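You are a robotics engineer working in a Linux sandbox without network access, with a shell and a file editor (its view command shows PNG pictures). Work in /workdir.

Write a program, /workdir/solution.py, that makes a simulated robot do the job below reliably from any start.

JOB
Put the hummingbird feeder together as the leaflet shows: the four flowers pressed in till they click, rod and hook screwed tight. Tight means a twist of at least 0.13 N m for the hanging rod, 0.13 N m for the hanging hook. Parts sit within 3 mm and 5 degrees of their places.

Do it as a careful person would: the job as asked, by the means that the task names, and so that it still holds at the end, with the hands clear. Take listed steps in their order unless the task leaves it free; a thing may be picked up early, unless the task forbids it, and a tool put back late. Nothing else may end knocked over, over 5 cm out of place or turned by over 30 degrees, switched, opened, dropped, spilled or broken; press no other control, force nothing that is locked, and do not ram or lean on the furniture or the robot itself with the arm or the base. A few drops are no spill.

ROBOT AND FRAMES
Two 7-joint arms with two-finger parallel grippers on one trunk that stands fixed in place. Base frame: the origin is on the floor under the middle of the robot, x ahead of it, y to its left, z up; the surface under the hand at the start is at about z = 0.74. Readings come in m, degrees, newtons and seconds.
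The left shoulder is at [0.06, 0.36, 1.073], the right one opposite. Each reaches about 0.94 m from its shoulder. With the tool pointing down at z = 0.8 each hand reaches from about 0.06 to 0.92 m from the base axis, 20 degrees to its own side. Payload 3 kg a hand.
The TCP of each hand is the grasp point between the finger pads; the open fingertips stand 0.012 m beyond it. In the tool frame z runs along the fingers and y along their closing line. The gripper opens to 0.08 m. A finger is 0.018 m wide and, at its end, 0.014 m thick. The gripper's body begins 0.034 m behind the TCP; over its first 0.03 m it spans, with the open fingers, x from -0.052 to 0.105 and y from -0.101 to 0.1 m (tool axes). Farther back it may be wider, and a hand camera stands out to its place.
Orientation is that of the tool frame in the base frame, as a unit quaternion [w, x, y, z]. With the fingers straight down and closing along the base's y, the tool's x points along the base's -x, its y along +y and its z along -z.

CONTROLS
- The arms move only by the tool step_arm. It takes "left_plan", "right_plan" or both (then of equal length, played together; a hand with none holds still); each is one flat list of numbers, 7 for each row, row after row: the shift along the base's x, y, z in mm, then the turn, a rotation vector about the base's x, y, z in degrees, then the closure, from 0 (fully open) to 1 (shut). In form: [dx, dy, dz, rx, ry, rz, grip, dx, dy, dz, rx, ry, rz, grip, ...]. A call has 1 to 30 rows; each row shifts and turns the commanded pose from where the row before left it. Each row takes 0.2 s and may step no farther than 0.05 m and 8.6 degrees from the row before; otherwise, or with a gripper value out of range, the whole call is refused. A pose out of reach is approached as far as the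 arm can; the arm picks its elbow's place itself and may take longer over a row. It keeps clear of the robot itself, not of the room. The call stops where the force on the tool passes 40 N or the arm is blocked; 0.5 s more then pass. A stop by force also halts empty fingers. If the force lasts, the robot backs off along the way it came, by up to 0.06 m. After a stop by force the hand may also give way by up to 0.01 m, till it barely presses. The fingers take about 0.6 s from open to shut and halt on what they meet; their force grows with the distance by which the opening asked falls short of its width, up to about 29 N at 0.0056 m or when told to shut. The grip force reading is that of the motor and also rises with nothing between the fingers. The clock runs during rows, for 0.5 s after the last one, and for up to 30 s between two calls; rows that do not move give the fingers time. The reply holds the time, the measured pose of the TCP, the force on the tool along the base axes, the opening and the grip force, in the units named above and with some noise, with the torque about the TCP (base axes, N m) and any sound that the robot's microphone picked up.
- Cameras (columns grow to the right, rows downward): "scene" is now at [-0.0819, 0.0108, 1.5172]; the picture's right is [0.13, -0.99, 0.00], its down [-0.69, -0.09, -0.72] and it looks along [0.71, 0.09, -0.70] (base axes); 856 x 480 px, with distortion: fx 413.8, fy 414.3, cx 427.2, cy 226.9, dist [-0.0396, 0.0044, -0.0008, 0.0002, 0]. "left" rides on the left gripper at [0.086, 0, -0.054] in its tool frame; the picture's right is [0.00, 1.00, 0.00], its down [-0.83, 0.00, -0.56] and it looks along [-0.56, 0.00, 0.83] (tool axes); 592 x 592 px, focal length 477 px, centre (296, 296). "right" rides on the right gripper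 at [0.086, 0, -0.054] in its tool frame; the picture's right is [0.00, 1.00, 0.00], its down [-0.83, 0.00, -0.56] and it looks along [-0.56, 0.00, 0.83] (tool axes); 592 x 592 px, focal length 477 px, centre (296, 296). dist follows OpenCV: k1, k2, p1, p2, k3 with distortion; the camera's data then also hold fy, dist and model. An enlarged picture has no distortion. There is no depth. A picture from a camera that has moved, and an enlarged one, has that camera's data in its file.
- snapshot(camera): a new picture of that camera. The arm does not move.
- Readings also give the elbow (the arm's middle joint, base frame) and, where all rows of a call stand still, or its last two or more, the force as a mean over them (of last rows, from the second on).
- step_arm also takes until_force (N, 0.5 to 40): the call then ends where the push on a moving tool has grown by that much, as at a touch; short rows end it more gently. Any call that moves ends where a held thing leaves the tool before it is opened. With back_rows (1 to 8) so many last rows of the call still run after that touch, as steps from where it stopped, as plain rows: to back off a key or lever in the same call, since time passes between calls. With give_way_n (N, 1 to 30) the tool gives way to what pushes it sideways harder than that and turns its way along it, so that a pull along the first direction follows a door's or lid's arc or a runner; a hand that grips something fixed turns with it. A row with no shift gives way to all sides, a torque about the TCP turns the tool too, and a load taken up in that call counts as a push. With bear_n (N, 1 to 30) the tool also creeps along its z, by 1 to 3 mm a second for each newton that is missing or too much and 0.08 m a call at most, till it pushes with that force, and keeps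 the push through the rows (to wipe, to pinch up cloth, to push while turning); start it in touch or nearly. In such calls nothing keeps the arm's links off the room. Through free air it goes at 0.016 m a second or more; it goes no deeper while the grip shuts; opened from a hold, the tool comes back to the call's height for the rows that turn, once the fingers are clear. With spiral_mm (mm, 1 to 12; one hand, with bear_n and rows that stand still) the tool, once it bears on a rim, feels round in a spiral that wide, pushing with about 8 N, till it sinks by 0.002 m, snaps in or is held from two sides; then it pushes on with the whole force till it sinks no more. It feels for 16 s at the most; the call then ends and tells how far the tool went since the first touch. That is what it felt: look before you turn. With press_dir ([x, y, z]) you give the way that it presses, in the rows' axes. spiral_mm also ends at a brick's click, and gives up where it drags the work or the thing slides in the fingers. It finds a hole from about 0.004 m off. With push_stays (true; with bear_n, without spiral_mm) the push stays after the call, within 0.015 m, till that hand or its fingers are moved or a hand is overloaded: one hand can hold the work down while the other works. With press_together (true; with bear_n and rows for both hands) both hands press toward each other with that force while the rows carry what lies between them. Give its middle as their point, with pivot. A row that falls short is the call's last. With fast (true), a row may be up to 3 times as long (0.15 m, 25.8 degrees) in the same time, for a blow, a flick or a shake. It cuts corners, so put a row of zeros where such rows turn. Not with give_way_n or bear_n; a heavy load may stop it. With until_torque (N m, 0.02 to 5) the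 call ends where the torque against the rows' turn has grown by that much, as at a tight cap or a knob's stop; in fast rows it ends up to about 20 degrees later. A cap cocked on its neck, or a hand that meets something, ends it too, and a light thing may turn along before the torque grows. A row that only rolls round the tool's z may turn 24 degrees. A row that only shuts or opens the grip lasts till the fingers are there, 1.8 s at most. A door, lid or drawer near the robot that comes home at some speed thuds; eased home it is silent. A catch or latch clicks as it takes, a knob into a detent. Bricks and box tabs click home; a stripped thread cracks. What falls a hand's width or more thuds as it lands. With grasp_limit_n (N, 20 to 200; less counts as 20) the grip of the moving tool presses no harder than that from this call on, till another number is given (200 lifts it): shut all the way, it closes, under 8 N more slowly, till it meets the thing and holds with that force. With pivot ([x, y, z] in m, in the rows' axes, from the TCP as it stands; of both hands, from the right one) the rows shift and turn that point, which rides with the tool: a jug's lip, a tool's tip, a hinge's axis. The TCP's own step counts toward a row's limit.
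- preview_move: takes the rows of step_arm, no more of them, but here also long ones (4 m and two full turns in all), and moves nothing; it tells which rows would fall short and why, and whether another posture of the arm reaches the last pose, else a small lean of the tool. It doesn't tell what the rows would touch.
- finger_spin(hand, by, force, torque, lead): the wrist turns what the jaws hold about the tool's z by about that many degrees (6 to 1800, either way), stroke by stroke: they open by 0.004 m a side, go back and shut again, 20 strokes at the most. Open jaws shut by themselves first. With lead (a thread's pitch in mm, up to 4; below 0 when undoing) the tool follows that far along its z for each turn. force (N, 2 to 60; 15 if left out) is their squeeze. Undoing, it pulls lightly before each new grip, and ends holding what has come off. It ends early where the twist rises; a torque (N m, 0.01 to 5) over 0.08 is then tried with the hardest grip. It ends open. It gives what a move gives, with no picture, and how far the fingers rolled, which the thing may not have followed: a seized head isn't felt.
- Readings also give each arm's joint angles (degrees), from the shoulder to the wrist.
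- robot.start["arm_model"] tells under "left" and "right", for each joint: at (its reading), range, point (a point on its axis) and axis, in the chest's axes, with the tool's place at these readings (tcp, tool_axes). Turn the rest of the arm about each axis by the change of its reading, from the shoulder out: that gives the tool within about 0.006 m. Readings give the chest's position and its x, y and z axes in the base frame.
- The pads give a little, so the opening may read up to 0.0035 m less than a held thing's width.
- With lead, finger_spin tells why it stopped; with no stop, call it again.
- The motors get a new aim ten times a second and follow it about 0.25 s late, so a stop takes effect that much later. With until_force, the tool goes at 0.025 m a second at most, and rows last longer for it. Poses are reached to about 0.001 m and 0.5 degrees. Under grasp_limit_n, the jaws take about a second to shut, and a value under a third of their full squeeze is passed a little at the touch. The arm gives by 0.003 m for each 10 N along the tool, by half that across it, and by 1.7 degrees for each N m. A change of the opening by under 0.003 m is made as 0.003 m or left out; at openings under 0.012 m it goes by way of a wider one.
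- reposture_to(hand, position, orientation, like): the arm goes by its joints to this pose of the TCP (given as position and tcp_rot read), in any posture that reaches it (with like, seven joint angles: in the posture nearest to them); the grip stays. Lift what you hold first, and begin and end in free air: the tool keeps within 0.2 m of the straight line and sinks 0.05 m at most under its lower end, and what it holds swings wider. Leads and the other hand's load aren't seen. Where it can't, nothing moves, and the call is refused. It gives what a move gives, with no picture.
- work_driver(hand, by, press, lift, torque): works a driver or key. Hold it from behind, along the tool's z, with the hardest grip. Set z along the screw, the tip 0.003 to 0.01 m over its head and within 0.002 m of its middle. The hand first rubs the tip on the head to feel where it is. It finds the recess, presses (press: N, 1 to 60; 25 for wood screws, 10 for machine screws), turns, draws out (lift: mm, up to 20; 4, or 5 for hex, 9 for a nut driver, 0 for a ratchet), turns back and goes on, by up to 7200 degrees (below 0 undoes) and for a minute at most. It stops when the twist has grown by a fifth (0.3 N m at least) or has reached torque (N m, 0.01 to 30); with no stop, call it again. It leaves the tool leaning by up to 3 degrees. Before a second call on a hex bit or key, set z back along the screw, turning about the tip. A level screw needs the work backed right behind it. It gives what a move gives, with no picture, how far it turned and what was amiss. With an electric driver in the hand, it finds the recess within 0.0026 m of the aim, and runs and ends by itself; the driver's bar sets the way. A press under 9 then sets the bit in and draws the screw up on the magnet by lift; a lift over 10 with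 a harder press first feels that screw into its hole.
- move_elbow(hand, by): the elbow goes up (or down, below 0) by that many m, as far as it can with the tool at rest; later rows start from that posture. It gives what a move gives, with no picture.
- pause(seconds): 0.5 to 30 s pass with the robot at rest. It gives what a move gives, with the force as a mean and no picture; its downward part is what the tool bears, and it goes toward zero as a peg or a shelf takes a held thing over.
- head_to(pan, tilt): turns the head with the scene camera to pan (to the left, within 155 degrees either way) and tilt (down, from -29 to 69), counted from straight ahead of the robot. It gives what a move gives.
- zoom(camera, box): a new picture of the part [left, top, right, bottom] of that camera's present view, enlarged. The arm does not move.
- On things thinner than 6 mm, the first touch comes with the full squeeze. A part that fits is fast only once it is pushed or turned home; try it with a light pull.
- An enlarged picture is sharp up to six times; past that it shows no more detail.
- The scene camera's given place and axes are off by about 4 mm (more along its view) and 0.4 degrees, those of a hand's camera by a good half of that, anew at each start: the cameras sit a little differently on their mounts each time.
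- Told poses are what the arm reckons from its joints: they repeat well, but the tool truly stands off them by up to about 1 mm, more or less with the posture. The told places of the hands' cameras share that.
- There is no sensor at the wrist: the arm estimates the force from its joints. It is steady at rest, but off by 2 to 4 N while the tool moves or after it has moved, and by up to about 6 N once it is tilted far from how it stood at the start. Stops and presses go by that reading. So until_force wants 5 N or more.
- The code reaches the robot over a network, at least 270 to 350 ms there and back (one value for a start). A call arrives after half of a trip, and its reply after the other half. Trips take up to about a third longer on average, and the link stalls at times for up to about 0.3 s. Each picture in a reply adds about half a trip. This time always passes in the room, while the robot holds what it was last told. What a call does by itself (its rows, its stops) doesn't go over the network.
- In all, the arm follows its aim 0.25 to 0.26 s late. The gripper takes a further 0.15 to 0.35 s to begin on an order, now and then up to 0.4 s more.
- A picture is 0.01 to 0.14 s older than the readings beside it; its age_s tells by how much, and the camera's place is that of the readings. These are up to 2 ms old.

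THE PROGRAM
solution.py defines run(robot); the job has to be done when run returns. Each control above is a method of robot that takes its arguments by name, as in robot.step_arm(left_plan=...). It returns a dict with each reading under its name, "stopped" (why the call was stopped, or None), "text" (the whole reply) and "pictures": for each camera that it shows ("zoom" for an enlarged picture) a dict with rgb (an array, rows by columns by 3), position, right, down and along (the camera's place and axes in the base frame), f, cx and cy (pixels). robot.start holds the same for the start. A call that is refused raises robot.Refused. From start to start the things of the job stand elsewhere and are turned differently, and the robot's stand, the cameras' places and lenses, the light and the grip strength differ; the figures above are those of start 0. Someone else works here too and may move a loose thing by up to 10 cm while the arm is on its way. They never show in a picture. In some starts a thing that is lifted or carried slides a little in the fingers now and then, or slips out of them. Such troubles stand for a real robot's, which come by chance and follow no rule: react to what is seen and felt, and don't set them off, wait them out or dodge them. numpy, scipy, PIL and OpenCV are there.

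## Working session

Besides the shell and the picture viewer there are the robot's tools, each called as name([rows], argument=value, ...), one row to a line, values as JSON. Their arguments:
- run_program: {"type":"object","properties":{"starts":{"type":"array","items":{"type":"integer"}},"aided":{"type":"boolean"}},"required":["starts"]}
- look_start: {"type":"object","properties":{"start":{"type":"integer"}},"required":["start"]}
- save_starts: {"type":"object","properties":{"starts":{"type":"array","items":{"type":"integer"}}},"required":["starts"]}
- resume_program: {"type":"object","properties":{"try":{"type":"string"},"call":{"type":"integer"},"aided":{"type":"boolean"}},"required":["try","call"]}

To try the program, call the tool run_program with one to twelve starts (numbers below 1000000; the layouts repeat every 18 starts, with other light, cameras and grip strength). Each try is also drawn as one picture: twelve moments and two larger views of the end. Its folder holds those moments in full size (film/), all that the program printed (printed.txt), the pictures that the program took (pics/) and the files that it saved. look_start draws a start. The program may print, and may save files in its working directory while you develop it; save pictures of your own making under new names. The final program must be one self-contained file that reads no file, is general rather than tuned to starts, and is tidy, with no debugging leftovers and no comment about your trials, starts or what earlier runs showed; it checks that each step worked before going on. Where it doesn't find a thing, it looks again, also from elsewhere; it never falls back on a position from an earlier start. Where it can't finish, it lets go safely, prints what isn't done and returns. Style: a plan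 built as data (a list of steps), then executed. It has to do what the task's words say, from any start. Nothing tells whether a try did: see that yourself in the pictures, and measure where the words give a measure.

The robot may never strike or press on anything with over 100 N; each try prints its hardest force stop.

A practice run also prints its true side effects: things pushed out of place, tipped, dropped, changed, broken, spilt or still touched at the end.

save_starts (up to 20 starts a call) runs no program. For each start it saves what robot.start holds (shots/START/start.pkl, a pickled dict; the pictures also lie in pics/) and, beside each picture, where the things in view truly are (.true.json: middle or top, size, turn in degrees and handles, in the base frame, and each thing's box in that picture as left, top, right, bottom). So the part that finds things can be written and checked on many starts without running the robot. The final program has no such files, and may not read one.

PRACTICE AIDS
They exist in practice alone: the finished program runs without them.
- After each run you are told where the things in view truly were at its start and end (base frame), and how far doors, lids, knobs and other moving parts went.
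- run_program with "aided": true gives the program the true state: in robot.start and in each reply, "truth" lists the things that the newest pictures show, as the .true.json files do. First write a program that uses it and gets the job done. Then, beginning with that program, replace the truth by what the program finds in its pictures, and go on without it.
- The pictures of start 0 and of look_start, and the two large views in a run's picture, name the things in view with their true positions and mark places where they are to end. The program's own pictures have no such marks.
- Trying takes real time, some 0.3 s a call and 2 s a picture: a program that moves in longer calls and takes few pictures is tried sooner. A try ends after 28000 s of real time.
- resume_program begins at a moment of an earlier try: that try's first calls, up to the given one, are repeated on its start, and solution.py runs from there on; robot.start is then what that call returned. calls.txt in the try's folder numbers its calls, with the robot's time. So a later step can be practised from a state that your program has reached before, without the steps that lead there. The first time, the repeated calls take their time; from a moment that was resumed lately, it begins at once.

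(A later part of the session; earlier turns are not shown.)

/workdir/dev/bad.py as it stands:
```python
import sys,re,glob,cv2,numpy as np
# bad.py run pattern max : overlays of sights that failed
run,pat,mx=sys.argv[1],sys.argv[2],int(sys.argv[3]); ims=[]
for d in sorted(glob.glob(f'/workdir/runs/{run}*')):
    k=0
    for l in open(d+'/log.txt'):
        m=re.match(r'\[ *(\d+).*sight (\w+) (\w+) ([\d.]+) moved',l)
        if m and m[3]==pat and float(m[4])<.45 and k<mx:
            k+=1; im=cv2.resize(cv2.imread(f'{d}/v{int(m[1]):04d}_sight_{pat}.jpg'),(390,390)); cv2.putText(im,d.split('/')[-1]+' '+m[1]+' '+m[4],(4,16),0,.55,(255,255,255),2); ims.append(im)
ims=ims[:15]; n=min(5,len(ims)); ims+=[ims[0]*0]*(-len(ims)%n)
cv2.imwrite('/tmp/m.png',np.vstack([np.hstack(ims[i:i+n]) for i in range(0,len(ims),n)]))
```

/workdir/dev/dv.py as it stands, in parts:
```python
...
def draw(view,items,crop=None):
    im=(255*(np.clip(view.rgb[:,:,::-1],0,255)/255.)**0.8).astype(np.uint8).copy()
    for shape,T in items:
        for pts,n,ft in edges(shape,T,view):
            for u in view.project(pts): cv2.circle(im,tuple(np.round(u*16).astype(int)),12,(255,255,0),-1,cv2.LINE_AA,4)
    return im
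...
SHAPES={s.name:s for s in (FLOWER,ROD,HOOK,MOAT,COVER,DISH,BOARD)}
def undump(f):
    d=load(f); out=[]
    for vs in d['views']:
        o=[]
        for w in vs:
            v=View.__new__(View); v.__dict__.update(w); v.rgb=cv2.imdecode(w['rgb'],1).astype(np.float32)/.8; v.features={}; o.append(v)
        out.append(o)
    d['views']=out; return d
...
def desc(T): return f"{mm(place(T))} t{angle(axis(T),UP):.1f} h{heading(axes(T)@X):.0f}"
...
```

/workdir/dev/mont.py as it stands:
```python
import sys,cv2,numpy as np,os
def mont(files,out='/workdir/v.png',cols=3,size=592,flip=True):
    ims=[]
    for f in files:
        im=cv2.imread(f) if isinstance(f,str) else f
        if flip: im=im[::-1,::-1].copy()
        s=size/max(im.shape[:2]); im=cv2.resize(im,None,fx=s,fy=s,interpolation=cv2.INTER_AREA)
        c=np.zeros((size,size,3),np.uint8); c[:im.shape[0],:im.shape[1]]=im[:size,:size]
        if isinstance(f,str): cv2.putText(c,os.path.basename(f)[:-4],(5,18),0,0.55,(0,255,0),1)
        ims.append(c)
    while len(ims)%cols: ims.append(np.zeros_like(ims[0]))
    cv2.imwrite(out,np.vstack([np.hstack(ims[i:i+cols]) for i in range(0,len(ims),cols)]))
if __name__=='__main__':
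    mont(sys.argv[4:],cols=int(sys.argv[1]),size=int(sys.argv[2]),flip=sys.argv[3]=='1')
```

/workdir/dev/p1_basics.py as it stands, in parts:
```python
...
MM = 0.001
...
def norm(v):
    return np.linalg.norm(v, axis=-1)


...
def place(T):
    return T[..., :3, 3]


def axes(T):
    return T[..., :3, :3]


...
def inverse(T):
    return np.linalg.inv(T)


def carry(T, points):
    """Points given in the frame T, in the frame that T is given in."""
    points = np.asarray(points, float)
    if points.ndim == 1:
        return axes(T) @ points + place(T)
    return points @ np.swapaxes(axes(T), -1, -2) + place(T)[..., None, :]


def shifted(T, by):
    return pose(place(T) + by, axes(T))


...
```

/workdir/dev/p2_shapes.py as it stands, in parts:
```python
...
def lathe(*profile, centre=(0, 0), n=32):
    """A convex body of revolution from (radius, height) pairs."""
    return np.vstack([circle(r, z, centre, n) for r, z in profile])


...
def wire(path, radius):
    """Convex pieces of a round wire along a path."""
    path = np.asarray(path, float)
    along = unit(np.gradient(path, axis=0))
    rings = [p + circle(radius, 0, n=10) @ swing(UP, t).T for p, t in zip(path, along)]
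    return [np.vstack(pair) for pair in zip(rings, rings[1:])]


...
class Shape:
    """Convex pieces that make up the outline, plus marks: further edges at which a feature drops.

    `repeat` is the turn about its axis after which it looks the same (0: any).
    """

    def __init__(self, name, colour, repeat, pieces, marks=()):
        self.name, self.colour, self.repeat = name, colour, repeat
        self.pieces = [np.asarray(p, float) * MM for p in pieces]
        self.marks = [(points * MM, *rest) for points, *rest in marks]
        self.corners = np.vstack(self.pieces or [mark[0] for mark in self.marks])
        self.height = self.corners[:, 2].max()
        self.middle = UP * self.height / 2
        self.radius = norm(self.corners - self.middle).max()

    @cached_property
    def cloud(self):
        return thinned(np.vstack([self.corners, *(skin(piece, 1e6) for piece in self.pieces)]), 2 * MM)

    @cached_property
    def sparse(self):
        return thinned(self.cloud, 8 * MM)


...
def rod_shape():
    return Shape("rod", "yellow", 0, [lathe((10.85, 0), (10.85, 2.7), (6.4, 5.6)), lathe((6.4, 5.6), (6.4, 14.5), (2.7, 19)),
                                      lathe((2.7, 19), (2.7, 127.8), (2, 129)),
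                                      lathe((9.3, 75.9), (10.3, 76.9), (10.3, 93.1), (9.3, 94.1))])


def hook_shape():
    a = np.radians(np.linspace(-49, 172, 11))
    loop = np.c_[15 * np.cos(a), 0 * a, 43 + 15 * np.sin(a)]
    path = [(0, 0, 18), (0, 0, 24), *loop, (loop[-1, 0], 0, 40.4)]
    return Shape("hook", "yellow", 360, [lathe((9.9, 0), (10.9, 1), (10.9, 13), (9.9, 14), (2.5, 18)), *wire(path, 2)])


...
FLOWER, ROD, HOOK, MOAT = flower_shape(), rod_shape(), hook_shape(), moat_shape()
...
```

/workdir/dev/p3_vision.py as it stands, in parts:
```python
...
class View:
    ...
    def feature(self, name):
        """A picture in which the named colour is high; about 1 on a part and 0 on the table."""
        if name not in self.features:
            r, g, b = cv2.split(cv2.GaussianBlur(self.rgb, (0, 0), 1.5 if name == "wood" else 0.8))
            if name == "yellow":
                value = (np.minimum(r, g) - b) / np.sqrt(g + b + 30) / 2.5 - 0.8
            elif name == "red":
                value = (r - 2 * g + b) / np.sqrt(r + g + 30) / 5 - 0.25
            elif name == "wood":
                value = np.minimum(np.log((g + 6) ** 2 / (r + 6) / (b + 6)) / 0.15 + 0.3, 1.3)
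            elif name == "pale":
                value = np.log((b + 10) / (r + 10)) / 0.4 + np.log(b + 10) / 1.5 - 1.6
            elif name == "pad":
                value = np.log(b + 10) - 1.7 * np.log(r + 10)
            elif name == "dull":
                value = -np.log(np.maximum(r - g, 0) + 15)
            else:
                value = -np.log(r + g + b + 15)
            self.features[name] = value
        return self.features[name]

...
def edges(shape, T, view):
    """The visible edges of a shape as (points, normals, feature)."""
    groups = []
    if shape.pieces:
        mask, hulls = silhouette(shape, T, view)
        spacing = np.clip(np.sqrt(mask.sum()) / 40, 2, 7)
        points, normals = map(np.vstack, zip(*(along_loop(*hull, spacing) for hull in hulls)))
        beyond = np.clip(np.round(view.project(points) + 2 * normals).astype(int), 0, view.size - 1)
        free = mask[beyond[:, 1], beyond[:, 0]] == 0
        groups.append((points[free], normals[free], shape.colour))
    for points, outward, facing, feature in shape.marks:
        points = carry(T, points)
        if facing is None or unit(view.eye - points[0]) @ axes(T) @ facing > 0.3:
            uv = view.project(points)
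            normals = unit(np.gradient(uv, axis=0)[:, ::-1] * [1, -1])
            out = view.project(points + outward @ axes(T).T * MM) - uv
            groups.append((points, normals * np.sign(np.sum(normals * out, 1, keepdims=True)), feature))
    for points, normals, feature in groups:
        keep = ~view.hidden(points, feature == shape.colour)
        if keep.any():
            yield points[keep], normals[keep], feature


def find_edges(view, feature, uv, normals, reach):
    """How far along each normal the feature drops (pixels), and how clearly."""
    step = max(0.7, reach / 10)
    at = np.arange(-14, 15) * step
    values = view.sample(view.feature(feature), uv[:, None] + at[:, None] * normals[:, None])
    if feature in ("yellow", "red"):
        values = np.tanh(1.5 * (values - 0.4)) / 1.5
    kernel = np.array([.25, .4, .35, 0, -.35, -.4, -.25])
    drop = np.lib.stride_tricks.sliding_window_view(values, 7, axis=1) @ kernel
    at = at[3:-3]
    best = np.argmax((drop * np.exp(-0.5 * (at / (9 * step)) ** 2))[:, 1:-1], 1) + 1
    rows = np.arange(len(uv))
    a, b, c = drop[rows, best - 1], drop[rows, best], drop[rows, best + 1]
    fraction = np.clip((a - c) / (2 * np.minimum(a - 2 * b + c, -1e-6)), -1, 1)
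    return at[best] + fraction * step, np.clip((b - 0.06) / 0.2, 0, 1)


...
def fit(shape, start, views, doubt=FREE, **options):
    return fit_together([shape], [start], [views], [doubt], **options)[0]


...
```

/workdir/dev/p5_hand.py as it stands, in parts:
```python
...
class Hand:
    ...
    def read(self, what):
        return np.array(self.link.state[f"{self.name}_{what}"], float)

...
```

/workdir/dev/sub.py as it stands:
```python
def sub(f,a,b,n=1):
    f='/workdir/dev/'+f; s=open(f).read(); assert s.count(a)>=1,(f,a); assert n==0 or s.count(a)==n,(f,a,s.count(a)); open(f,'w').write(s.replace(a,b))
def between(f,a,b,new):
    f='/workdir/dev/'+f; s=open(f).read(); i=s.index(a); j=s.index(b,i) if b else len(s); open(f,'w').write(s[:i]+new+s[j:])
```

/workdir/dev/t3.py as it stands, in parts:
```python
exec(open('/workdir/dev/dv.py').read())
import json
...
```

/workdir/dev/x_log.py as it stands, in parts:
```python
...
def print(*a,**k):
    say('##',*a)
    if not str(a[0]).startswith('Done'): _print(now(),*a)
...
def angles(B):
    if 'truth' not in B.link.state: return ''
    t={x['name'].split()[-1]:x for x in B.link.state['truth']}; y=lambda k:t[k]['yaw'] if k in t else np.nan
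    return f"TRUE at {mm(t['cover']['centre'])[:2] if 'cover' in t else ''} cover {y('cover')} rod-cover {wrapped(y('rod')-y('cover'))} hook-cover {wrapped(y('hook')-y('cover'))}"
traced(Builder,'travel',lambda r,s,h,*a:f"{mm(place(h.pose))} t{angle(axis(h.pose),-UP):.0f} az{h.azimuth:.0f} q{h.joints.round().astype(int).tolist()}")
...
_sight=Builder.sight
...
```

View /tmp/m.png

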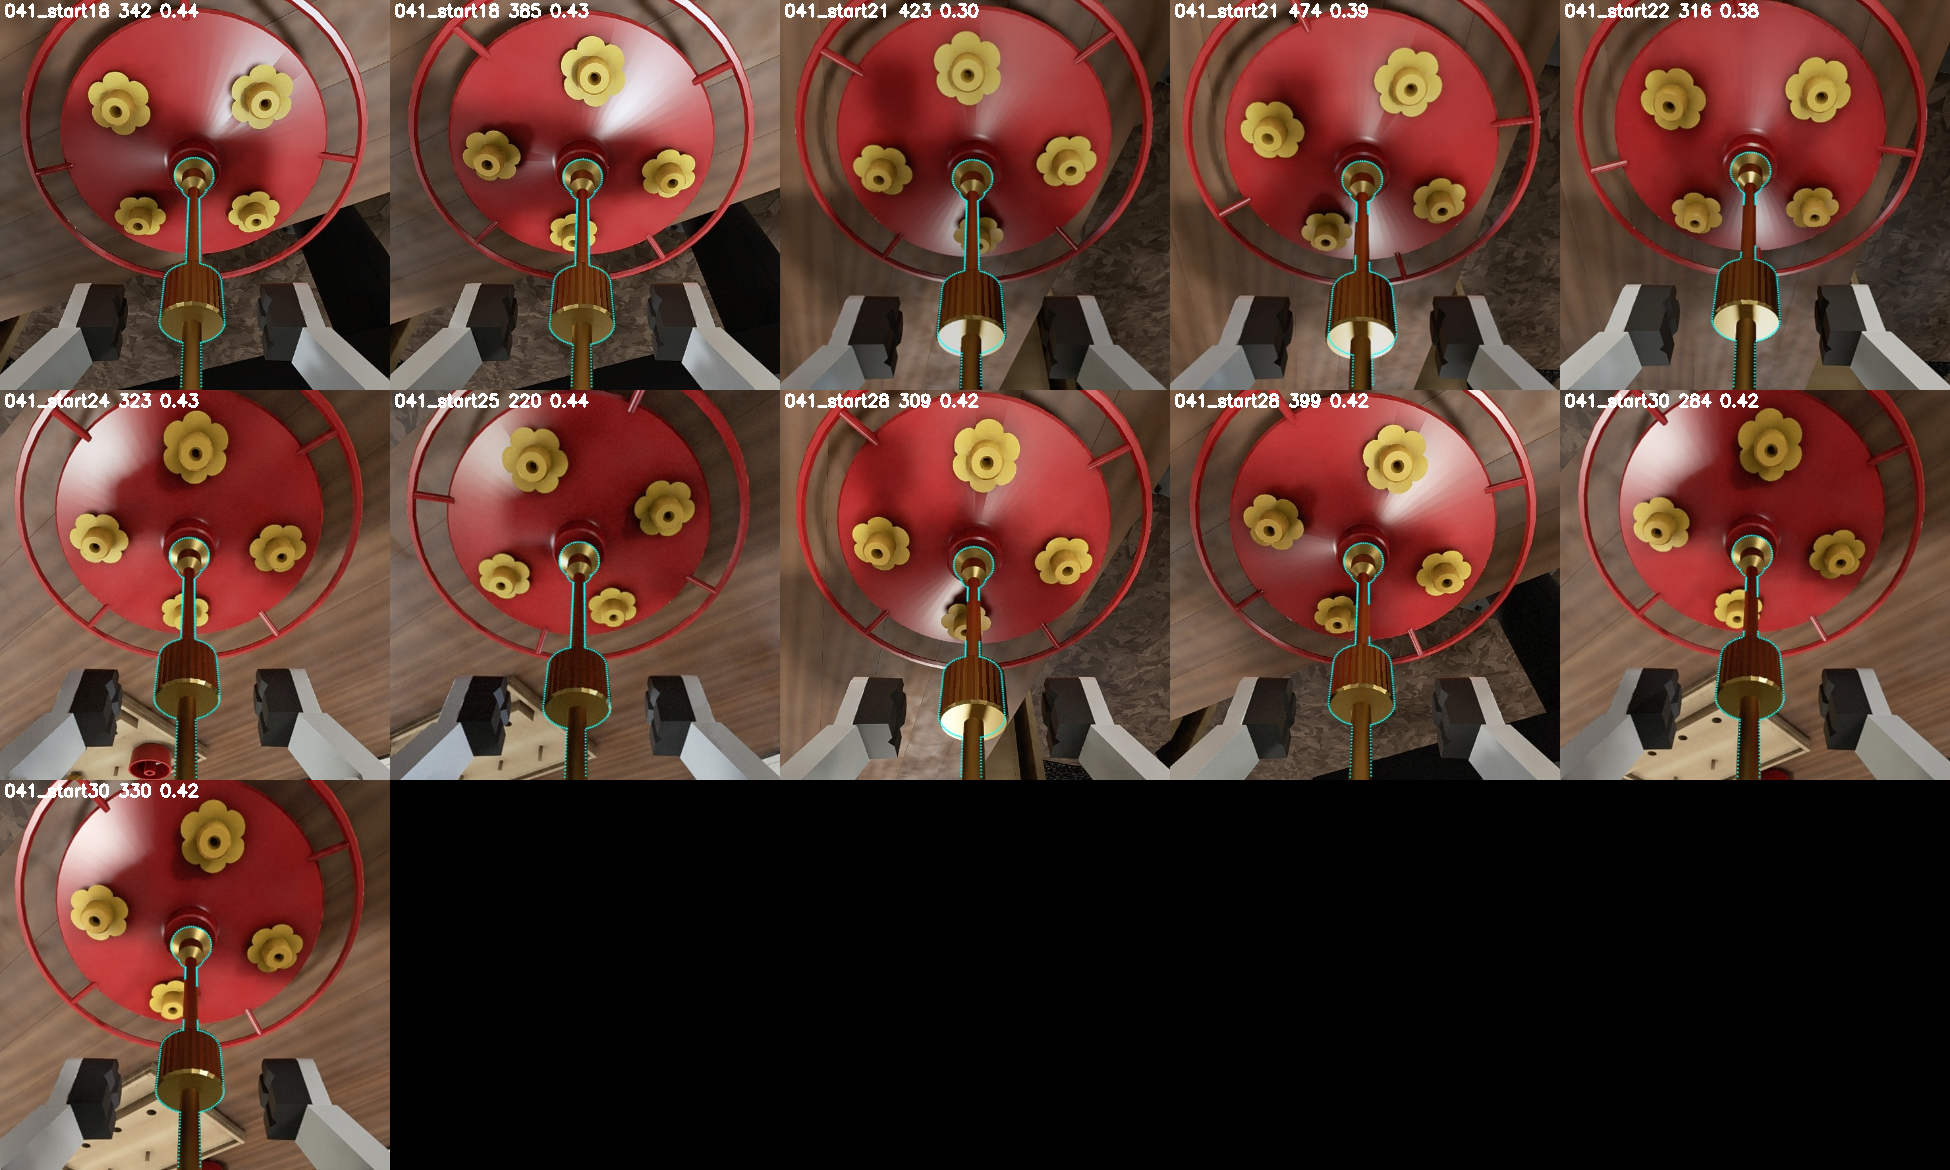

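```bash
cd /workdir; export OMP_NUM_THREADS=1 OPENBLAS_NUM_THREADS=1; python3 dev/bad.py 041 hook 5; cat > /tmp/t.py <<'E'
exec(open('/workdir/dev/dv.py').read())
ims=[]
for f in ['041_start21/d0423_sight.pkl','041_start30/d0284_sight.pkl','041_start22/d0316_sight.pkl','041_start25/d0220_sight.pkl']:
    d=undump('/workdir/runs/'+f); v=d['views'][0][0]
    r,g,b=cv2.split(cv2.GaussianBlur(v.rgb,(0,0),.8))
    y=v.feature('yellow'); l=np.log((g+4)/(b+4))/.6-.55
    col=[v.rgb[:,:,::-1].clip(0,255)]+[np.repeat((127+127*np.tanh(1.5*(x-.4)))[...,None],3,2) for x in (y,l)]
    ims.append(np.vstack([cv2.resize(c.astype(np.uint8),(400,400)) for c in col]))
cv2.imwrite('/tmp/m2.png',np.hstack(ims))
E
python3 /tmp/t.py
```

```text
(no output)
```

View /tmp/m2.png

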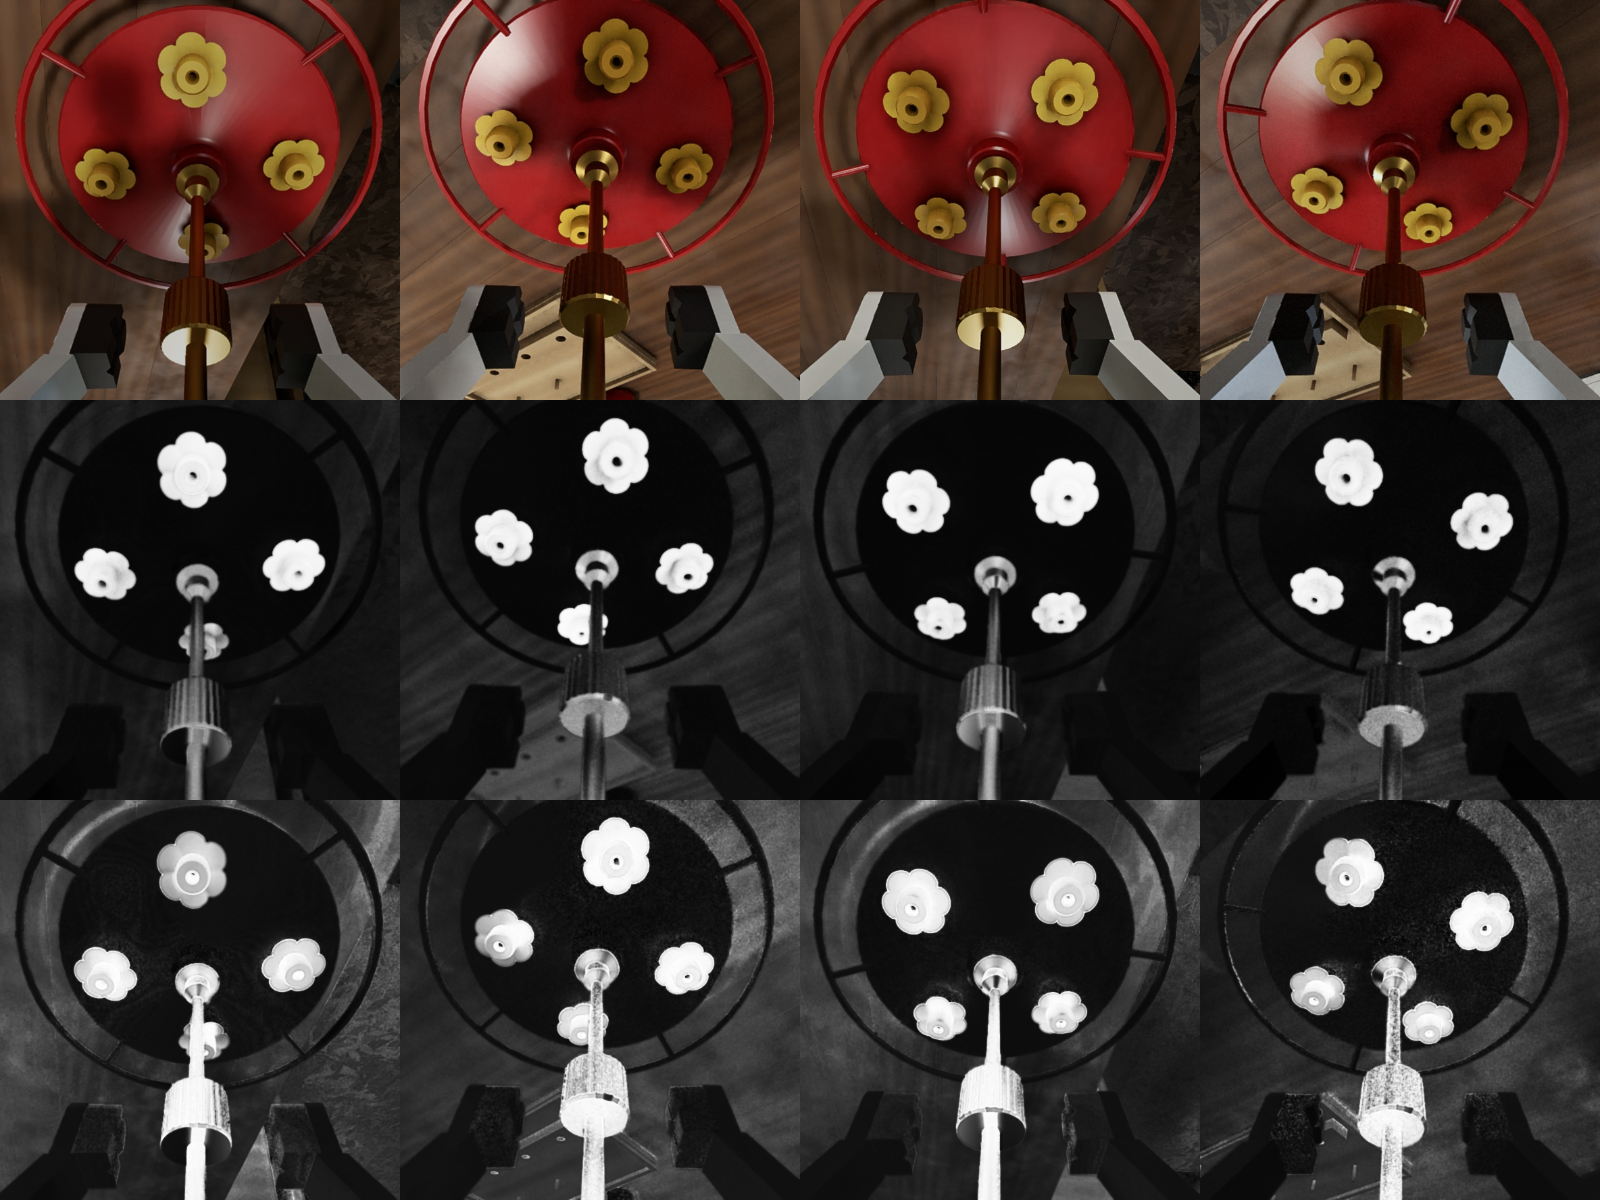

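View /tmp/m.png

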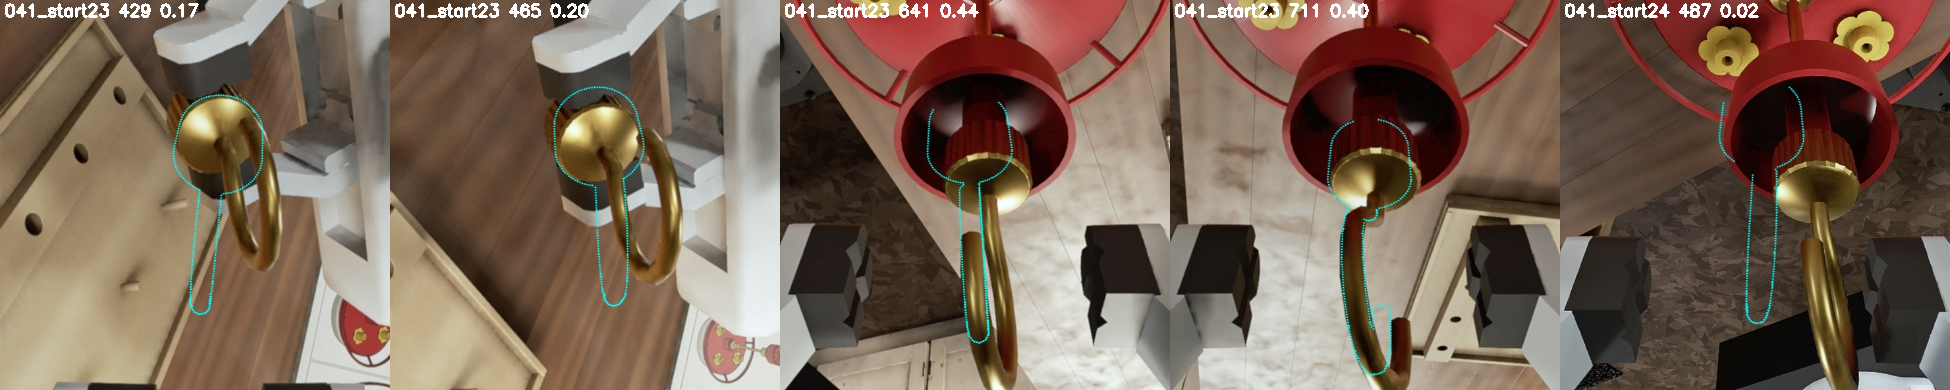

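```bash
cd /workdir; export OMP_NUM_THREADS=1 OPENBLAS_NUM_THREADS=1; python3 - <<'E'
exec(open('/workdir/dev/sub.py').read())
sub('p2_shapes.py','''    `repeat` is the turn about its axis after which it looks the same (0: any).
    """

    def __init__(self, name, colour, repeat, pieces, marks=()):
        self.name, self.colour, self.repeat = name, colour, repeat
''','''    `repeat` is the turn about its axis after which it looks the same (0: any); `outline` is the feature
    that drops at its outline, if that is not its colour.
    """

    def __init__(self, name, colour, repeat, pieces, marks=(), outline=None):
        self.name, self.colour, self.repeat, self.outline = name, colour, repeat, outline or colour
''')
sub('p2_shapes.py','(9.3, 94.1))])','(9.3, 94.1))], outline="brass")')
sub('p2_shapes.py','''    return Shape("hook", "yellow", 360, [lathe((9.9, 0), (10.9, 1), (10.9, 13), (9.9, 14), (2.5, 18)), *wire(path, 2)])''','''    nut = lathe((9.9, 0), (10.9, 1), (10.9, 13), (9.9, 14), (2.5, 18))
    return Shape("hook", "yellow", 360, [nut, *wire(path, 2)], outline="brass")''')
sub('p3_vision.py','normals[free], shape.colour))','normals[free], shape.outline))')
sub('p3_vision.py','feature == shape.colour)','feature == shape.outline)')
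sub('p3_vision.py','if feature in ("yellow", "red"):','if feature in ("yellow", "brass", "red"):')
sub('p3_vision.py','''            elif name == "red":
''','''            elif name == "brass":
                value = np.maximum(self.feature("yellow"), np.log((g + 4) / (b + 4)) / 0.6 - 0.55)
            elif name == "red":
''')
E
cat > /tmp/t.py <<'E'
exec(open('/workdir/dev/dv.py').read())
import re
name=sys.argv[1]; sh=SHAPES[name]; fs=[]
for f in sorted(glob.glob(f'/workdir/runs/041_start*/v*_sight_{name}.jpg')): fs.append(re.sub(r'v(\d+)_sight.*',r'd\1_sight.pkl',f))
res=[]
for f in fs[::3]:
    d=undump(f)
    if d['shape']!=name: continue
    v=d['views'][0]; r,g,b=cv2.split(cv2.GaussianBlur(v[0].rgb,(0,0),.8)); y=v[0].feature('yellow'); row=[]
    for ft in (y,np.maximum(y,np.log((g+4)/(b+4))/.6-.55),np.maximum(y,np.log((g+4)/(b+4))/.6-.75),np.maximum(y,np.log((g+7)/(b+7))/.5-.7)):
        v[0].features['brass']=ft
        F=fit(sh,d['pose'],v,d['doubt'],slack=.05); W=fit(sh,shifted(d['pose'],axes(v[0].camera)@X*.017),v,d['doubt'],slack=.05)
        row+=[F.score,W.score if norm(place(W.pose)-place(F.pose))>.004 else 0,carry(inverse(v[0].camera),carry(F.pose,sh.middle))[2]/MM-carry(inverse(v[0].camera),carry(d['pose'],sh.middle))[2]/MM]
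    res.append(row+[place(d['pose'])[2]])
res=np.array(res); print(name,len(res))
for m,t in ((res[:,-1]<.775,'table'),(res[:,-1]>=.775,'up')):
  for k in range(4): print(t,m.sum(),k,'score',np.percentile(res[m,3*k],[0,5,25,50]).round(2),'false',np.percentile(res[m,3*k+1],[50,95,100]).round(2),'depth',res[m,3*k+2].mean().round(2),res[m,3*k+2].std().round(2))
E
python3 /tmp/t.py rod > /tmp/a.txt & python3 /tmp/t.py hook > /tmp/b.txt; wait; cat /tmp/a.txt /tmp/b.txt
```

```text
rod 156
table 7 0 score [0.73 0.76 0.89 0.93] false [0.01 0.03 0.04] depth -0.01 0.35
table 7 1 score [0.81 0.81 0.82 0.89] false [0.03 0.06 0.06] depth -0.4 1.13
table 7 2 score [0.83 0.84 0.87 0.87] false [0.02 0.07 0.07] depth 0.02 0.72
table 7 3 score [0.82 0.83 0.85 0.88] false [0.03 0.06 0.07] depth -0.38 1.07
up 149 0 score [0.31 0.45 0.54 0.64] false [0.03 0.08 0.1 ] depth -0.01 0.3
up 149 1 score [0.7  0.75 0.84 0.87] false [0.04 0.09 0.14] depth -0.85 0.63
up 149 2 score [0.63 0.75 0.85 0.88] false [0.04 0.1  0.14] depth -0.43 0.6
up 149 3 score [0.66 0.76 0.85 0.88] false [0.04 0.08 0.14] depth -0.71 0.57
hook 79
table 5 0 score [0.61 0.63 0.74 0.75] false [0.03 0.06 0.07] depth 0.17 0.28
table 5 1 score [0.83 0.84 0.86 0.9 ] false [0.09 0.14 0.14] depth -0.58 0.94
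table 5 2 score [0.86 0.87 0.87 0.94] false [0.06 0.13 0.14] depth -0.3 0.85
table 5 3 score [0.85 0.85 0.89 0.9 ] false [0.07 0.09 0.09] depth -0.62 0.97
up 74 0 score [0.65 0.71 0.77 0.82] false [0.01 0.13 0.19] depth -0.27 0.42
up 74 1 score [0.76 0.82 0.87 0.91] false [0.05 0.12 0.19] depth -0.77 0.68
up 74 2 score [0.8  0.81 0.86 0.9 ] false [0.03 0.1  0.15] depth -0.5 0.64
up 74 3 score [0.78 0.82 0.87 0.91] false [0.03 0.09 0.15] depth -0.75 0.62
```

```bash
cd /workdir; for s in 22 23 24 26 27 29; do echo "=== $s"; grep "stroke\|=====.*screw\|## screw\|40 N\|over 40" runs/041_start$s/log.txt | sed -e 's/stroke \(left\|right\) \(rod\|hook\) ->/\1/' -e 's/ t0.0//' -e 's/part //' -e 's/spare //' -e 's/TRUE at //' -e 's/rod-cover/rc/' -e 's/hook-cover/hc/' -e 's/\.0\b//g' | cut -c1-150 | awk '/push 7/{last=$0; n++; if(prev!=""){hold=prev}; prev=$0; next} {if(n){print "   ("n" light)"; if(hold!="")print hold; print prev}; n=0; prev=""; hold=""; print}'; done
```

```text
=== 22
[ 180  298.8] ===== 6 screw the rod on
   (11 light)
[ 302  501.7] right 135 push 7 spin 1 [563.6, 152.1, 792.2] h115 244 az 6 [563, 152] cover -113 rc 138 hc nan
[ 310  515.9] right 225 push 7 spin 22 [563.5, 153.6, 791.6] h-112 203 az -39 [564, 154] cover 179 rc -21 hc nan
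[ 316  529.2] ## screw the rod on: the rod is not where it should be
   (1 light)
[ 376  621.2] left 225 push 7 spin -44.5 [564.8, 154.2, 791.7] h-101 210 az 158 [566, 154] cover 84 rc -30 hc nan
[ 383  633.4] left 45 push 16 spin -39 [566.7, 151.7, 791.2] h-147 168 az 112 [566, 153] cover 45 rc -30 hc nan
[ 392  649.2] left 45 push 23 spin -41.5 [567.8, 153.3, 791.2] h166 298 az -112 [568, 153] cover 5 rc -33 hc nan
[ 422  702.4] ===== 8 screw the hook on
   (10 light)
[ 541  913] left 135 push 7 spin 0.5 [572.1, 152, 910.7] h14 248 az -166 [572, 152] cover -5 rc -33 hc 19
[ 549  927.6] left 225 push 7 spin -13 [572.5, 149.7, 910] h149 202 az 149 [573, 149] cover -18 rc -32 hc 167
[ 558  945.9] left 45 push 16 spin 0 [573.3, 149.2, 910] h105 327 az -77 [573, 149] cover -18 rc -32 hc 122
   (1 light)
[ 566  960.3] left 225 push 7 spin -19 [574.3, 148.5, 910.5] h-119 286 az -120 [574, 149] cover -127 rc -33 hc 7
[ 573  973.8] left 45 push 16 spin -26 [575.9, 147.8, 910] h-163 243 az -165 [574, 148] cover -153 rc -42 hc -12
[ 580  986.2] left 45 push 23 spin -33.5 [575.7, 147.8, 910.2] h152 201 az 152 [575, 148] cover 174 rc -46 hc -21
=== 23
[ 192  313.3] ===== 6 screw the rod on
   (11 light)
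[ 307  507.8] right 135 push 7 spin -1 [572.8, 191.1, 792.3] h-74 255 az 17 [573, 191] cover -53 rc -96 hc -94
[ 315  521.3] right 225 push 7 spin -12 [574.5, 191.6, 791.2] h61 212 az -28 [575, 192] cover -65 rc 52 hc -82
[ 322  533.6] right 45 push 16 spin -27.5 [575, 193.2, 791.2] h16 170 az -74 [576, 192] cover -93 rc 42 hc -54
[ 331  549.2] right 45 push 23 spin -17.5 [574.3, 192.4, 791.2] h-27 298 az 61 [575, 192] cover -111 rc 39 hc -36
[ 390  646.3] ===== 8 screw the hook on
[ 429  716.4] ## screw the hook on: the hook is not where it should be
[ 465  788] ## screw the hook on: the hook is not where it should be
   (12 light)
[ 620 1059.4] left 135 push 7 spin 0 [579.8, 193.3, 909.8] h-158 248 az -160 [580, 193] cover -116 rc 40 hc -43
[ 628 1073.4] left 225 push 7 spin -33.5 [580.6, 193.2, 910.6] h-22 206 az 157 [580, 194] cover 31 rc 39 hc -54
[ 635 1086.3] left 45 push 16 spin -25.5 [580.6, 196.2, 908.2] h-67 161 az 113 [582, 193] cover 4 rc 31 hc -71
[ 641 1099.1] ## screw the hook on: the hook is not where it should be
[ 663 1140.3] ## screw the hook on: the hook slipped out of the left hand
   (1 light)
[ 698 1208.2] left 135 push 7 spin 43.5 [560.8, 212.3, 910.5] h-171 235 az -172 [561, 212] cover -85 rc 27 hc -87
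[ 705 1221.3] left 45 push 16 spin -41 [561.9, 211.1, 910.5] h144 190 az 144 [562, 211] cover -127 rc 27 hc -89
[ 711 1234.1] ## screw the hook on: the hook is not where it should be
   (1 light)
[ 748 1302.9] left 135 push 7 spin 44 [564.1, 211.3, 910.5] h-171 235 az -172 [564, 211] cover -82 rc 27 hc -90
[ 755 1315.9] left 45 push 16 spin -42 [564.8, 211.1, 910.7] h144 191 az 144 [565, 211] cover -124 rc 26 hc -92
[ 764 1332.4] left 45 push 23 spin -40.5 [565.5, 210.4, 907.5] h100 326 az -81 [565, 211] cover -164 rc 25 hc -96
=== 24
[ 203  362.2] ===== 6 screw the rod on
   (10 light)
[ 310  551.7] right 225 push 7 spin -1.5 [566.1, 153.5, 792.8] h-108 203 az -39 [566, 154] cover 13 rc 159 hc nan
[ 318  564.7] right 135 push 7 spin 0.5 [566.3, 153.2, 792.4] h116 245 az 7 [566, 153] cover 12 rc 25 hc nan
[ 323  575.4] ## screw the rod on: the rod is not where it should be
   (1 light)
[ 368  655.6] left 225 push 7 spin -42 [566.7, 153.7, 791.6] h-104 208 az 157 [567, 154] cover -97 rc -148 hc 68
[ 375  668.5] left 45 push 16 spin -39 [566.8, 151.6, 790.8] h-149 166 az 112 [566, 153] cover -137 rc -152 hc 108
[ 384  685] left 45 push 23 spin -32 [568.3, 153.4, 791.7] h163 296 az -113 [569, 154] cover -168 rc -159 hc 139
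[ 414  736.8] ===== 8 screw the hook on
   (3 light)
[ 474  854.7] left 225 push 7 spin -1 [574.1, 154.3, 914.6] h145 197 az 145 [574, 154] cover -180 rc -158 hc -36
[ 482  868.2] left 135 push 7 spin -1 [574.9, 154.9, 913.6] h12 242 az -170 [575, 155] cover 179 rc -158 hc -169
[ 484  872.4]     ~ step_arm left {} stops so far: 1, the hardest at 40 N | stopped in row 1 (left hand): the force on the tool passed its limit at 40
[ 487  878.8] ## screw the hook on: the hook is not where it should be
   (7 light)
[ 566 1024.8] right 135 push 7 spin -1.5 [567.6, 146.6, 910] h27 267 az 28 [567, 147] cover 91 rc -158 hc -64
[ 574 1039.5] right 225 push 7 spin -14 [568.9, 146.2, 909.9] h162 225 az -17 [568, 147] cover -13 rc -158 hc 175
[ 581 1052.5] right 45 push 16 spin -31 [568.7, 149.6, 908.1] h116 182 az -64 [569, 147] cover -43 rc -166 hc 159
[ 590 1069.8] right 45 push 23 spin -37 [568.2, 147.5, 909.5] h71 308 az 71 [568, 147] cover -81 rc -169 hc 152
=== 26
[ 192  327.4] ===== 6 screw the rod on
   (11 light)
[ 305  519.6] right 135 push 7 spin -0.5 [562.9, 183.7, 792.3] h-123 248 az 12 [562, 185] cover -165 rc -49 hc nan
[ 313  533.4] right 225 push 7 spin 28 [563.9, 184.5, 791.8] h10 207 az -33 [564, 185] cover 132 rc 152 hc nan
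[ 320  546.4] right 45 push 16 spin -39 [563.7, 186.2, 790.7] h-34 165 az -78 [564, 185] cover 94 rc 147 hc nan
[ 329  563.5] right 45 push 23 spin -14 [564, 185.2, 791.6] h-81 291 az 57 [564, 185] cover 80 rc 138 hc nan
[ 358  614.5] ===== 8 screw the hook on
   (12 light)
[ 514  906.5] left 135 push 7 spin -1 [567.8, 185.6, 910.5] h13 243 az -167 [569, 186] cover 69 rc 139 hc -56
[ 522  921] left 225 push 7 spin -38 [568.2, 185.7, 911] h147 197 az 148 [568, 186] cover -149 rc 138 hc -63
[ 531  939.5] left 45 push 16 spin -31.5 [569, 184.1, 910.9] h104 328 az -78 [569, 185] cover 179 rc 132 hc -77
[ 538  953.3] left 45 push 23 spin -32.5 [571, 183, 910.9] h58 284 az -121 [571, 183] cover 146 rc 128 hc -87
=== 27
[ 195  331.8] ===== 6 screw the rod on
   (11 light)
[ 310  528.6] right 135 push 7 spin 0.5 [568.6, 155.1, 792.6] h147 250 az 12 [568, 156] cover -4 rc 60 hc 82
[ 318  542.8] right 225 push 7 spin 40.5 [568.6, 156.1, 791.7] h-79 208 az -33 [569, 156] cover -53 rc -115 hc 131
[ 325  555.2] right 45 push 16 spin -34.5 [568.1, 159.4, 789.5] h-122 166 az -78 [569, 157] cover -88 rc -122 hc 166
[ 334  571.9] right 45 push 23 spin -19 [567.1, 157.6, 791.6] h-166 292 az 57 [567, 158] cover -107 rc -129 hc -175
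[ 362  622.1] ===== 8 screw the hook on
[ 362  622.1] ## screw the hook on: no hook is in sight and within reach
[ 409  703.2] ## screw the hook on: the hook slipped out of the left hand
[ 444  764.4] ## screw the hook on: there is no free way for the left arm
   (12 light)
[ 591 1031] right 225 push 7 spin -1.5 [568.9, 162.6, 910.8] h174 236 az -6 [569, 163] cover -121 rc -128 hc -65
[ 599 1044.5] right 135 push 7 spin -31 [569.4, 162.8, 910.8] h39 278 az 39 [569, 163] cover 118 rc -129 hc -79
[ 606 1057.8] right 45 push 16 spin -29 [569.9, 163.4, 910.3] h-6 235 az -6 [571, 163] cover 89 rc -136 hc -95
[ 613 1071.1] right 45 push 23 spin -45 [570.5, 169.3, 910.1] h-52 193 az -51 [571, 168] cover 44 rc -136 hc -95
=== 29
[ 200  337] ===== 6 screw the rod on
   (11 light)
[ 315  532.2] right 135 push 7 spin 0 [551.2, 156.4, 792.8] h-87 250 az 14 [551, 156] cover -157 rc -3 hc nan
[ 323  545.3] right 225 push 7 spin -18.5 [551.2, 157, 791.3] h47 208 az -32 [551, 157] cover -175 rc 157 hc nan
[ 330  557.6] right 45 push 16 spin -21.5 [550.9, 159.3, 790.9] h5 166 az -77 [551, 158] cover 163 rc 149 hc nan
[ 339  573.1] right 45 push 23 spin -23.5 [550.9, 158.2, 791.4] h-41 292 az 58 [550, 158] cover 140 rc 145 hc nan
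[ 368  621.3] ===== 8 screw the hook on
   (12 light)
[ 505  856.7] left 135 push 7 spin 0.5 [553, 154.9, 910.3] h25 256 az -157 [553, 156] cover 131 rc 146 hc -108
[ 513  869.8] left 225 push 7 spin -28.5 [553.1, 154.8, 910.5] h160 213 az 160 [553, 154] cover -77 rc 146 hc -123
[ 520  882.2] left 45 push 16 spin -26.5 [554.7, 152.9, 910] h115 169 az 115 [554, 153] cover -104 rc 138 hc -141
[ 529  898.6] left 45 push 23 spin -36 [556, 152.1, 910.2] h71 303 az -110 [555, 152] cover -140 rc 133 hc -150
```

```bash
cd /workdir; grep -h "heard" runs/041_start*/log.txt | grep -o "heard: [a-z ]*" | sort | uniq -c; awk -F'[][ ]+' '$2>=466 && $2<=490' runs/041_start24/log.txt | cut -c1-260; sed -n '/^ *48[2-7]\b/p' runs/041_start24/calls.txt | cut -c1-300; echo; awk -F'[][ ]+' '$2>=390 && $2<=470' runs/041_start23/log.txt | grep -v "add \|overlook\|find_feeder\|park" | cut -c1-200
```

```text
     47 heard: snap 
[ 466  839.7] stroke left hook -> 135 push 7 spin 0.0 part [573.1, 155.3, 914.8] t0.0 h10 spare 241 az -172 TRUE at [573.0, 155.0] cover -178.0 rod-cover -158.0 hook-cover -174.0
[ 468  844.6]  take hook -> 3.6
[ 471  850.9]  sight left hook 0.82 moved(tool) [-0.0, 0.2, 0.1] 1.2deg [573.4, 154.9, 914.6] t0.4 h145
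[ 473  854.7]  sight left hook 0.73 moved(tool) [-1.5, -0.0, -0.0] 0.7deg [574.9, 153.8, 914.6] t0.7 h145
[ 474  854.7] stroke left hook -> 225 push 7 spin -1.0 part [574.1, 154.3, 914.6] t0.0 h145 spare 197 az 145 TRUE at [574.0, 154.0] cover -180.0 rod-cover -158.0 hook-cover -36.0
[ 476  859.6]  take hook -> 3.4
[ 479  864.4]  sight left hook 0.77 moved(tool) [-1.4, 0.0, 0.5] 0.7deg [573.4, 154.3, 913.7] t0.6 h10
[ 481  868.2]  sight left hook 0.81 moved(tool) [-2.4, 0.5, 0.1] 1.3deg [576.4, 155.4, 913.6] t1.3 h12
[ 482  868.2] stroke left hook -> 135 push 7 spin -1.0 part [574.9, 154.9, 913.6] t0.0 h12 spare 242 az -170 TRUE at [575.0, 155.0] cover 179.0 rod-cover -158.0 hook-cover -169.0
[ 484  872.4]     ~ step_arm left {} stops so far: 1, the hardest at 40 N | stopped in row 1 (left hand): the force on the tool passed its limit at 40 N (the readings are from after the s F [-1.4, 0.4, 2.1] at [576.1, 155.7, 969.1]
[ 484  872.4]  take hook -> 4.8
[ 487  878.8]  sight left hook 0.02 moved(tool) [3.1, 1.4, 2.2] 0.1deg [579.4, 149.4, 905.0] t1.1 h142
[ 487  878.8] ## screw the hook on: the hook is not where it should be
[ 487  878.8] recover 
[ 489  882.8] survey 
482 869.3 s snapshot
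483 871.0 s step_arm
484 872.4 s step_arm
485 876.1 s step_arm
486 878.8 s step_arm
487 879.2 s zoom

[ 390  646.3]    TRUTH nectar dish [575.0, 192.0, 772.0] yaw 55.0 tilt 0
[ 390  646.3]    TRUTH ant moat [575.0, 193.0, 898.0] yaw 95.0 tilt 0
[ 390  646.3] ## Done: slip the ant moat onto the rod
[ 390  646.3] ===== 8 screw the hook on
[ 390  646.3]  pickup  -> right shift hold6 cost 15.5 [782.7, -152.1, 760.5] t97.9 h-147
[ 392  651.0]  travel right -> [771.8, -124.7, 814.6] t5 az-150 q[18, 58, 1, 65, -2, 62, -11]
[ 393  651.0]  sight right hook 0.93 moved(tool) [0.3, 0.4, 0.9] 0.3deg [782.2, -151.9, 759.5] t97.6 h-147
[ 397  659.4]  take hook -> 58.5
[ 399  662.0]  sight right hook 0.91 moved(tool) [1.0, 1.2, -0.5] 0.1deg [781.5, -151.7, 810.0] t97.7 h-147
[ 399  662.0]  put_down right
[ 400  665.5]     travel left -> [450.4, 449.5, 1020.3] t0 az180 q[-9, -22, -4, 150, -2, 52, -11]
[ 403  671.2]   travel right -> [547.8, 20.1, 776.4] t5 az-134 q[31, 40, 7, 106, -8, 39, -3]
[ 406  676.3]  survey 
[ 408  679.6]    travel right -> [601.1, -253.9, 1115.4] t0 az-130 q[11, -1, 0, 113, 0, 68, -39]
[ 410  684.4]    travel left -> [600.5, 53.0, 1114.6] t0 az130 q[22, 12, 8, 97, -2, 71, -19]
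[ 414  684.4]   meeting right hook -> cost 1.5
[ 414  684.4]   meeting left hook -> cost 1.4
[ 414  684.4]  pickup  -> left pass hold2 cost 5.4 [569.3, 2.0, 753.1] t100.2 h-131
[ 416  696.1]  travel left -> [574.5, -2.7, 806.2] t10 az-43 q[26, 40, 10, 100, -10, 51, -181]
[ 417  696.1]  sight left hook 0.77 moved(tool) [0.8, 0.3, 0.1] 0.4deg [569.7, 1.4, 753.1] t100.6 h-131
[ 421  703.3]  take hook -> 20.9
[ 423  705.9]  sight left hook 0.88 moved(tool) [-0.6, 0.6, 8.7] 13.4deg [566.0, 3.8, 800.6] t113.3 h-126
[ 423  705.9]  hand_over left
[ 423  705.9]   meeting left hook -> cost 1.4
[ 425  712.1]   travel left -> [650.2, -144.2, 902.5] t56 az103 q[13, 54, 27, 76, 44, 53, -90]
[ 427  716.4]   travel right -> [648.0, -246.6, 935.5] t70 az169 q[-16, 29, 10, 112, 69, 75, -18]
[ 428  716.4]   sight left hook 0.90 moved(tool) [-0.7, -0.2, 3.4] 4.1deg [648.0, -152.6, 900.4] t74.0 h-12
[ 429  716.4]   sight right hook 0.17 moved(tool) [-0.6, 4.0, 0.1] 1.1deg [651.0, -151.5, 903.3] t74.0 h-13
[ 429  716.4] ## screw the hook on: the hook is not where it should be
[ 429  716.4] recover 
[ 430  719.1]  put_down left
[ 432  728.1]   travel left -> [562.4, -2.9, 779.9] t27 az-153 q[60, 41, -21, 112, -26, 30, 95]
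[ 435  733.1] survey 
[ 438  740.6]   travel left -> [471.0, 345.1, 1115.0] t0 az130 q[2, -26, 0, 138, 0, 67, -48]
[ 440  744.9]   travel right -> [471.2, 38.8, 1115.3] t0 az-130 q[28, 3, 16, 109, -1, 69, -5]
[ 447  752.9]   travel right -> [601.6, -254.1, 1115.1] t0 az-130 q[11, -1, 0, 113, 0, 68, -39]
[ 448  755.8]   travel left -> [601.4, 54.1, 1115.0] t0 az130 q[20, 12, 10, 97, -2, 71, -19]
[ 450  755.8]   meeting left hook -> cost 1.4
[ 450  755.8]  pickup  -> left pass hold2 cost 5.9 [565.0, 2.3, 753.0] t100.0 h119
[ 452  764.9]  travel left -> [559.0, -0.4, 805.6] t10 az-153 q[39, 34, -2, 115, -16, 28, 78]
[ 453  764.9]  sight left hook 0.82 moved(tool) [0.2, -0.4, 0.4] 0.4deg [565.2, 1.7, 752.8] t100.3 h119
[ 457  772.0]  take hook -> 20.9
[ 459  774.6]  sight left hook 0.94 moved(tool) [0.1, 0.2, 9.8] 17.0deg [569.5, 3.5, 801.1] t117.2 h122
[ 459  774.6]  hand_over left
[ 459  774.6]   meeting left hook -> cost 1.4
[ 461  783.4]   travel left -> [649.3, -24.8, 902.0] t60 az111 q[2, 46, 24, 90, 52, 61, -100]
[ 463  788.0]   travel right -> [648.2, -127.0, 935.4] t70 az169 q[-8, 30, 16, 112, 76, 64, -17]
[ 464  788.0]   sight left hook 0.79 moved(tool) [0.8, 0.8, -0.3] 1.1deg [647.9, -29.2, 899.8] t70.5 h-9
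[ 465  788.0]   sight right hook 0.20 moved(tool) [0.1, 4.7, 2.3] 3.0deg [649.2, -26.2, 901.7] t68.0 h-9
[ 465  788.0] ## screw the hook on: the hook is not where it should be
[ 465  788.0] recover 
[ 466  790.8]  put_down left
[ 467  792.7]   travel left -> [570.6, 1.8, 781.4] t27 az44 q[15, 46, 16, 97, 14, 53, -119]
[ 470  798.1] survey 
```

```bash
cd /workdir; export OMP_NUM_THREADS=1 OPENBLAS_NUM_THREADS=1; python3 - <<'E'
exec(open('/workdir/dev/sub.py').read())
sub('p3_vision.py','/ 0.6 - 0.55)','/ 0.6 - 0.75)')
E
cat > /tmp/t.py <<'E'
exec(open('/workdir/dev/dv.py').read())
ims=[]
for n in (423,428,459,464):
    d=undump(f'/workdir/runs/041_start23/d{n:04d}_sight.pkl'); v=d['views'][0]; print(n)
    fs=[fit(HOOK,T,v,d['doubt'],slack=.05) for T in d['starts']]
    for f in fs: print('  ',round(f.score,2),round(f.support),desc(inverse(d['hand'])@f.pose))
    ims.append(np.vstack([cv2.resize(draw(v[0],[(HOOK,T)]),(450,450)) for T in (d['pose'],fs[0].pose)]))
cv2.imwrite('/tmp/m.png',np.hstack(ims))
E
python3 /tmp/t.py
```

```text
423
   0.67 37 [0.9, -0.3, 6.1] t71.3 h87
   0.99 101 [0.1, -0.4, 6.0] t60.1 h81
   0.27 -79 [2.4, -0.6, 6.9] t86.5 h88
   0.77 59 [-3.2, -0.2, 9.5] t68.2 h87
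   0.59 19 [-0.1, -0.1, 6.9] t69.9 h87
   0.67 38 [0.0, -0.1, 7.0] t72.0 h89
   0.29 -71 [0.6, -0.7, 3.6] t30.7 h80
   0.32 -52 [3.7, -1.1, 7.6] t100.0 h88
428
   0.99 97 [-1.9, -0.0, 7.2] t58.0 h83
   0.88 76 [-4.3, -0.0, 7.8] t44.5 h87
   0.64 36 [-2.4, 0.0, 8.9] t72.5 h88
   0.99 97 [-2.1, -0.1, 7.0] t50.9 h79
   0.97 93 [-1.9, -0.2, 6.8] t50.0 h78
   1.0 101 [-2.1, -0.3, 7.5] t61.0 h84
   0.04 -225 [-1.8, 0.7, 6.4] t13.0 h76
   0.17 -108 [-0.9, -0.3, 9.8] t92.9 h91
459
   0.63 29 [-0.1, -0.1, 5.9] t71.4 h86
   0.93 85 [-0.7, -0.2, 5.1] t51.6 h83
   0.25 -85 [2.3, -0.6, 5.6] t85.3 h87
   0.86 72 [-2.7, -0.3, 7.8] t66.5 h87
   0.72 45 [-1.6, 0.0, 7.1] t68.3 h90
   0.63 30 [-0.9, -0.1, 6.7] t72.4 h87
   0.19 -126 [1.4, -0.2, 2.1] t30.2 h80
   0.36 -38 [3.5, -1.1, 6.8] t99.6 h88
464
   0.95 92 [-1.3, -0.1, 5.3] t51.5 h86
   0.61 26 [-4.6, -0.3, 6.1] t38.1 h75
   0.73 56 [-3.4, -0.0, 8.7] t73.1 h88
   0.9 80 [-2.2, -0.6, 5.8] t48.8 h78
   0.93 87 [-0.7, -0.2, 4.9] t49.9 h84
   0.98 99 [-1.4, -0.1, 5.7] t57.4 h86
   0.01 -236 [0.9, -0.4, 7.3] t16.7 h82
   0.31 -73 [-1.4, -0.1, 9.1] t88.5 h91
```

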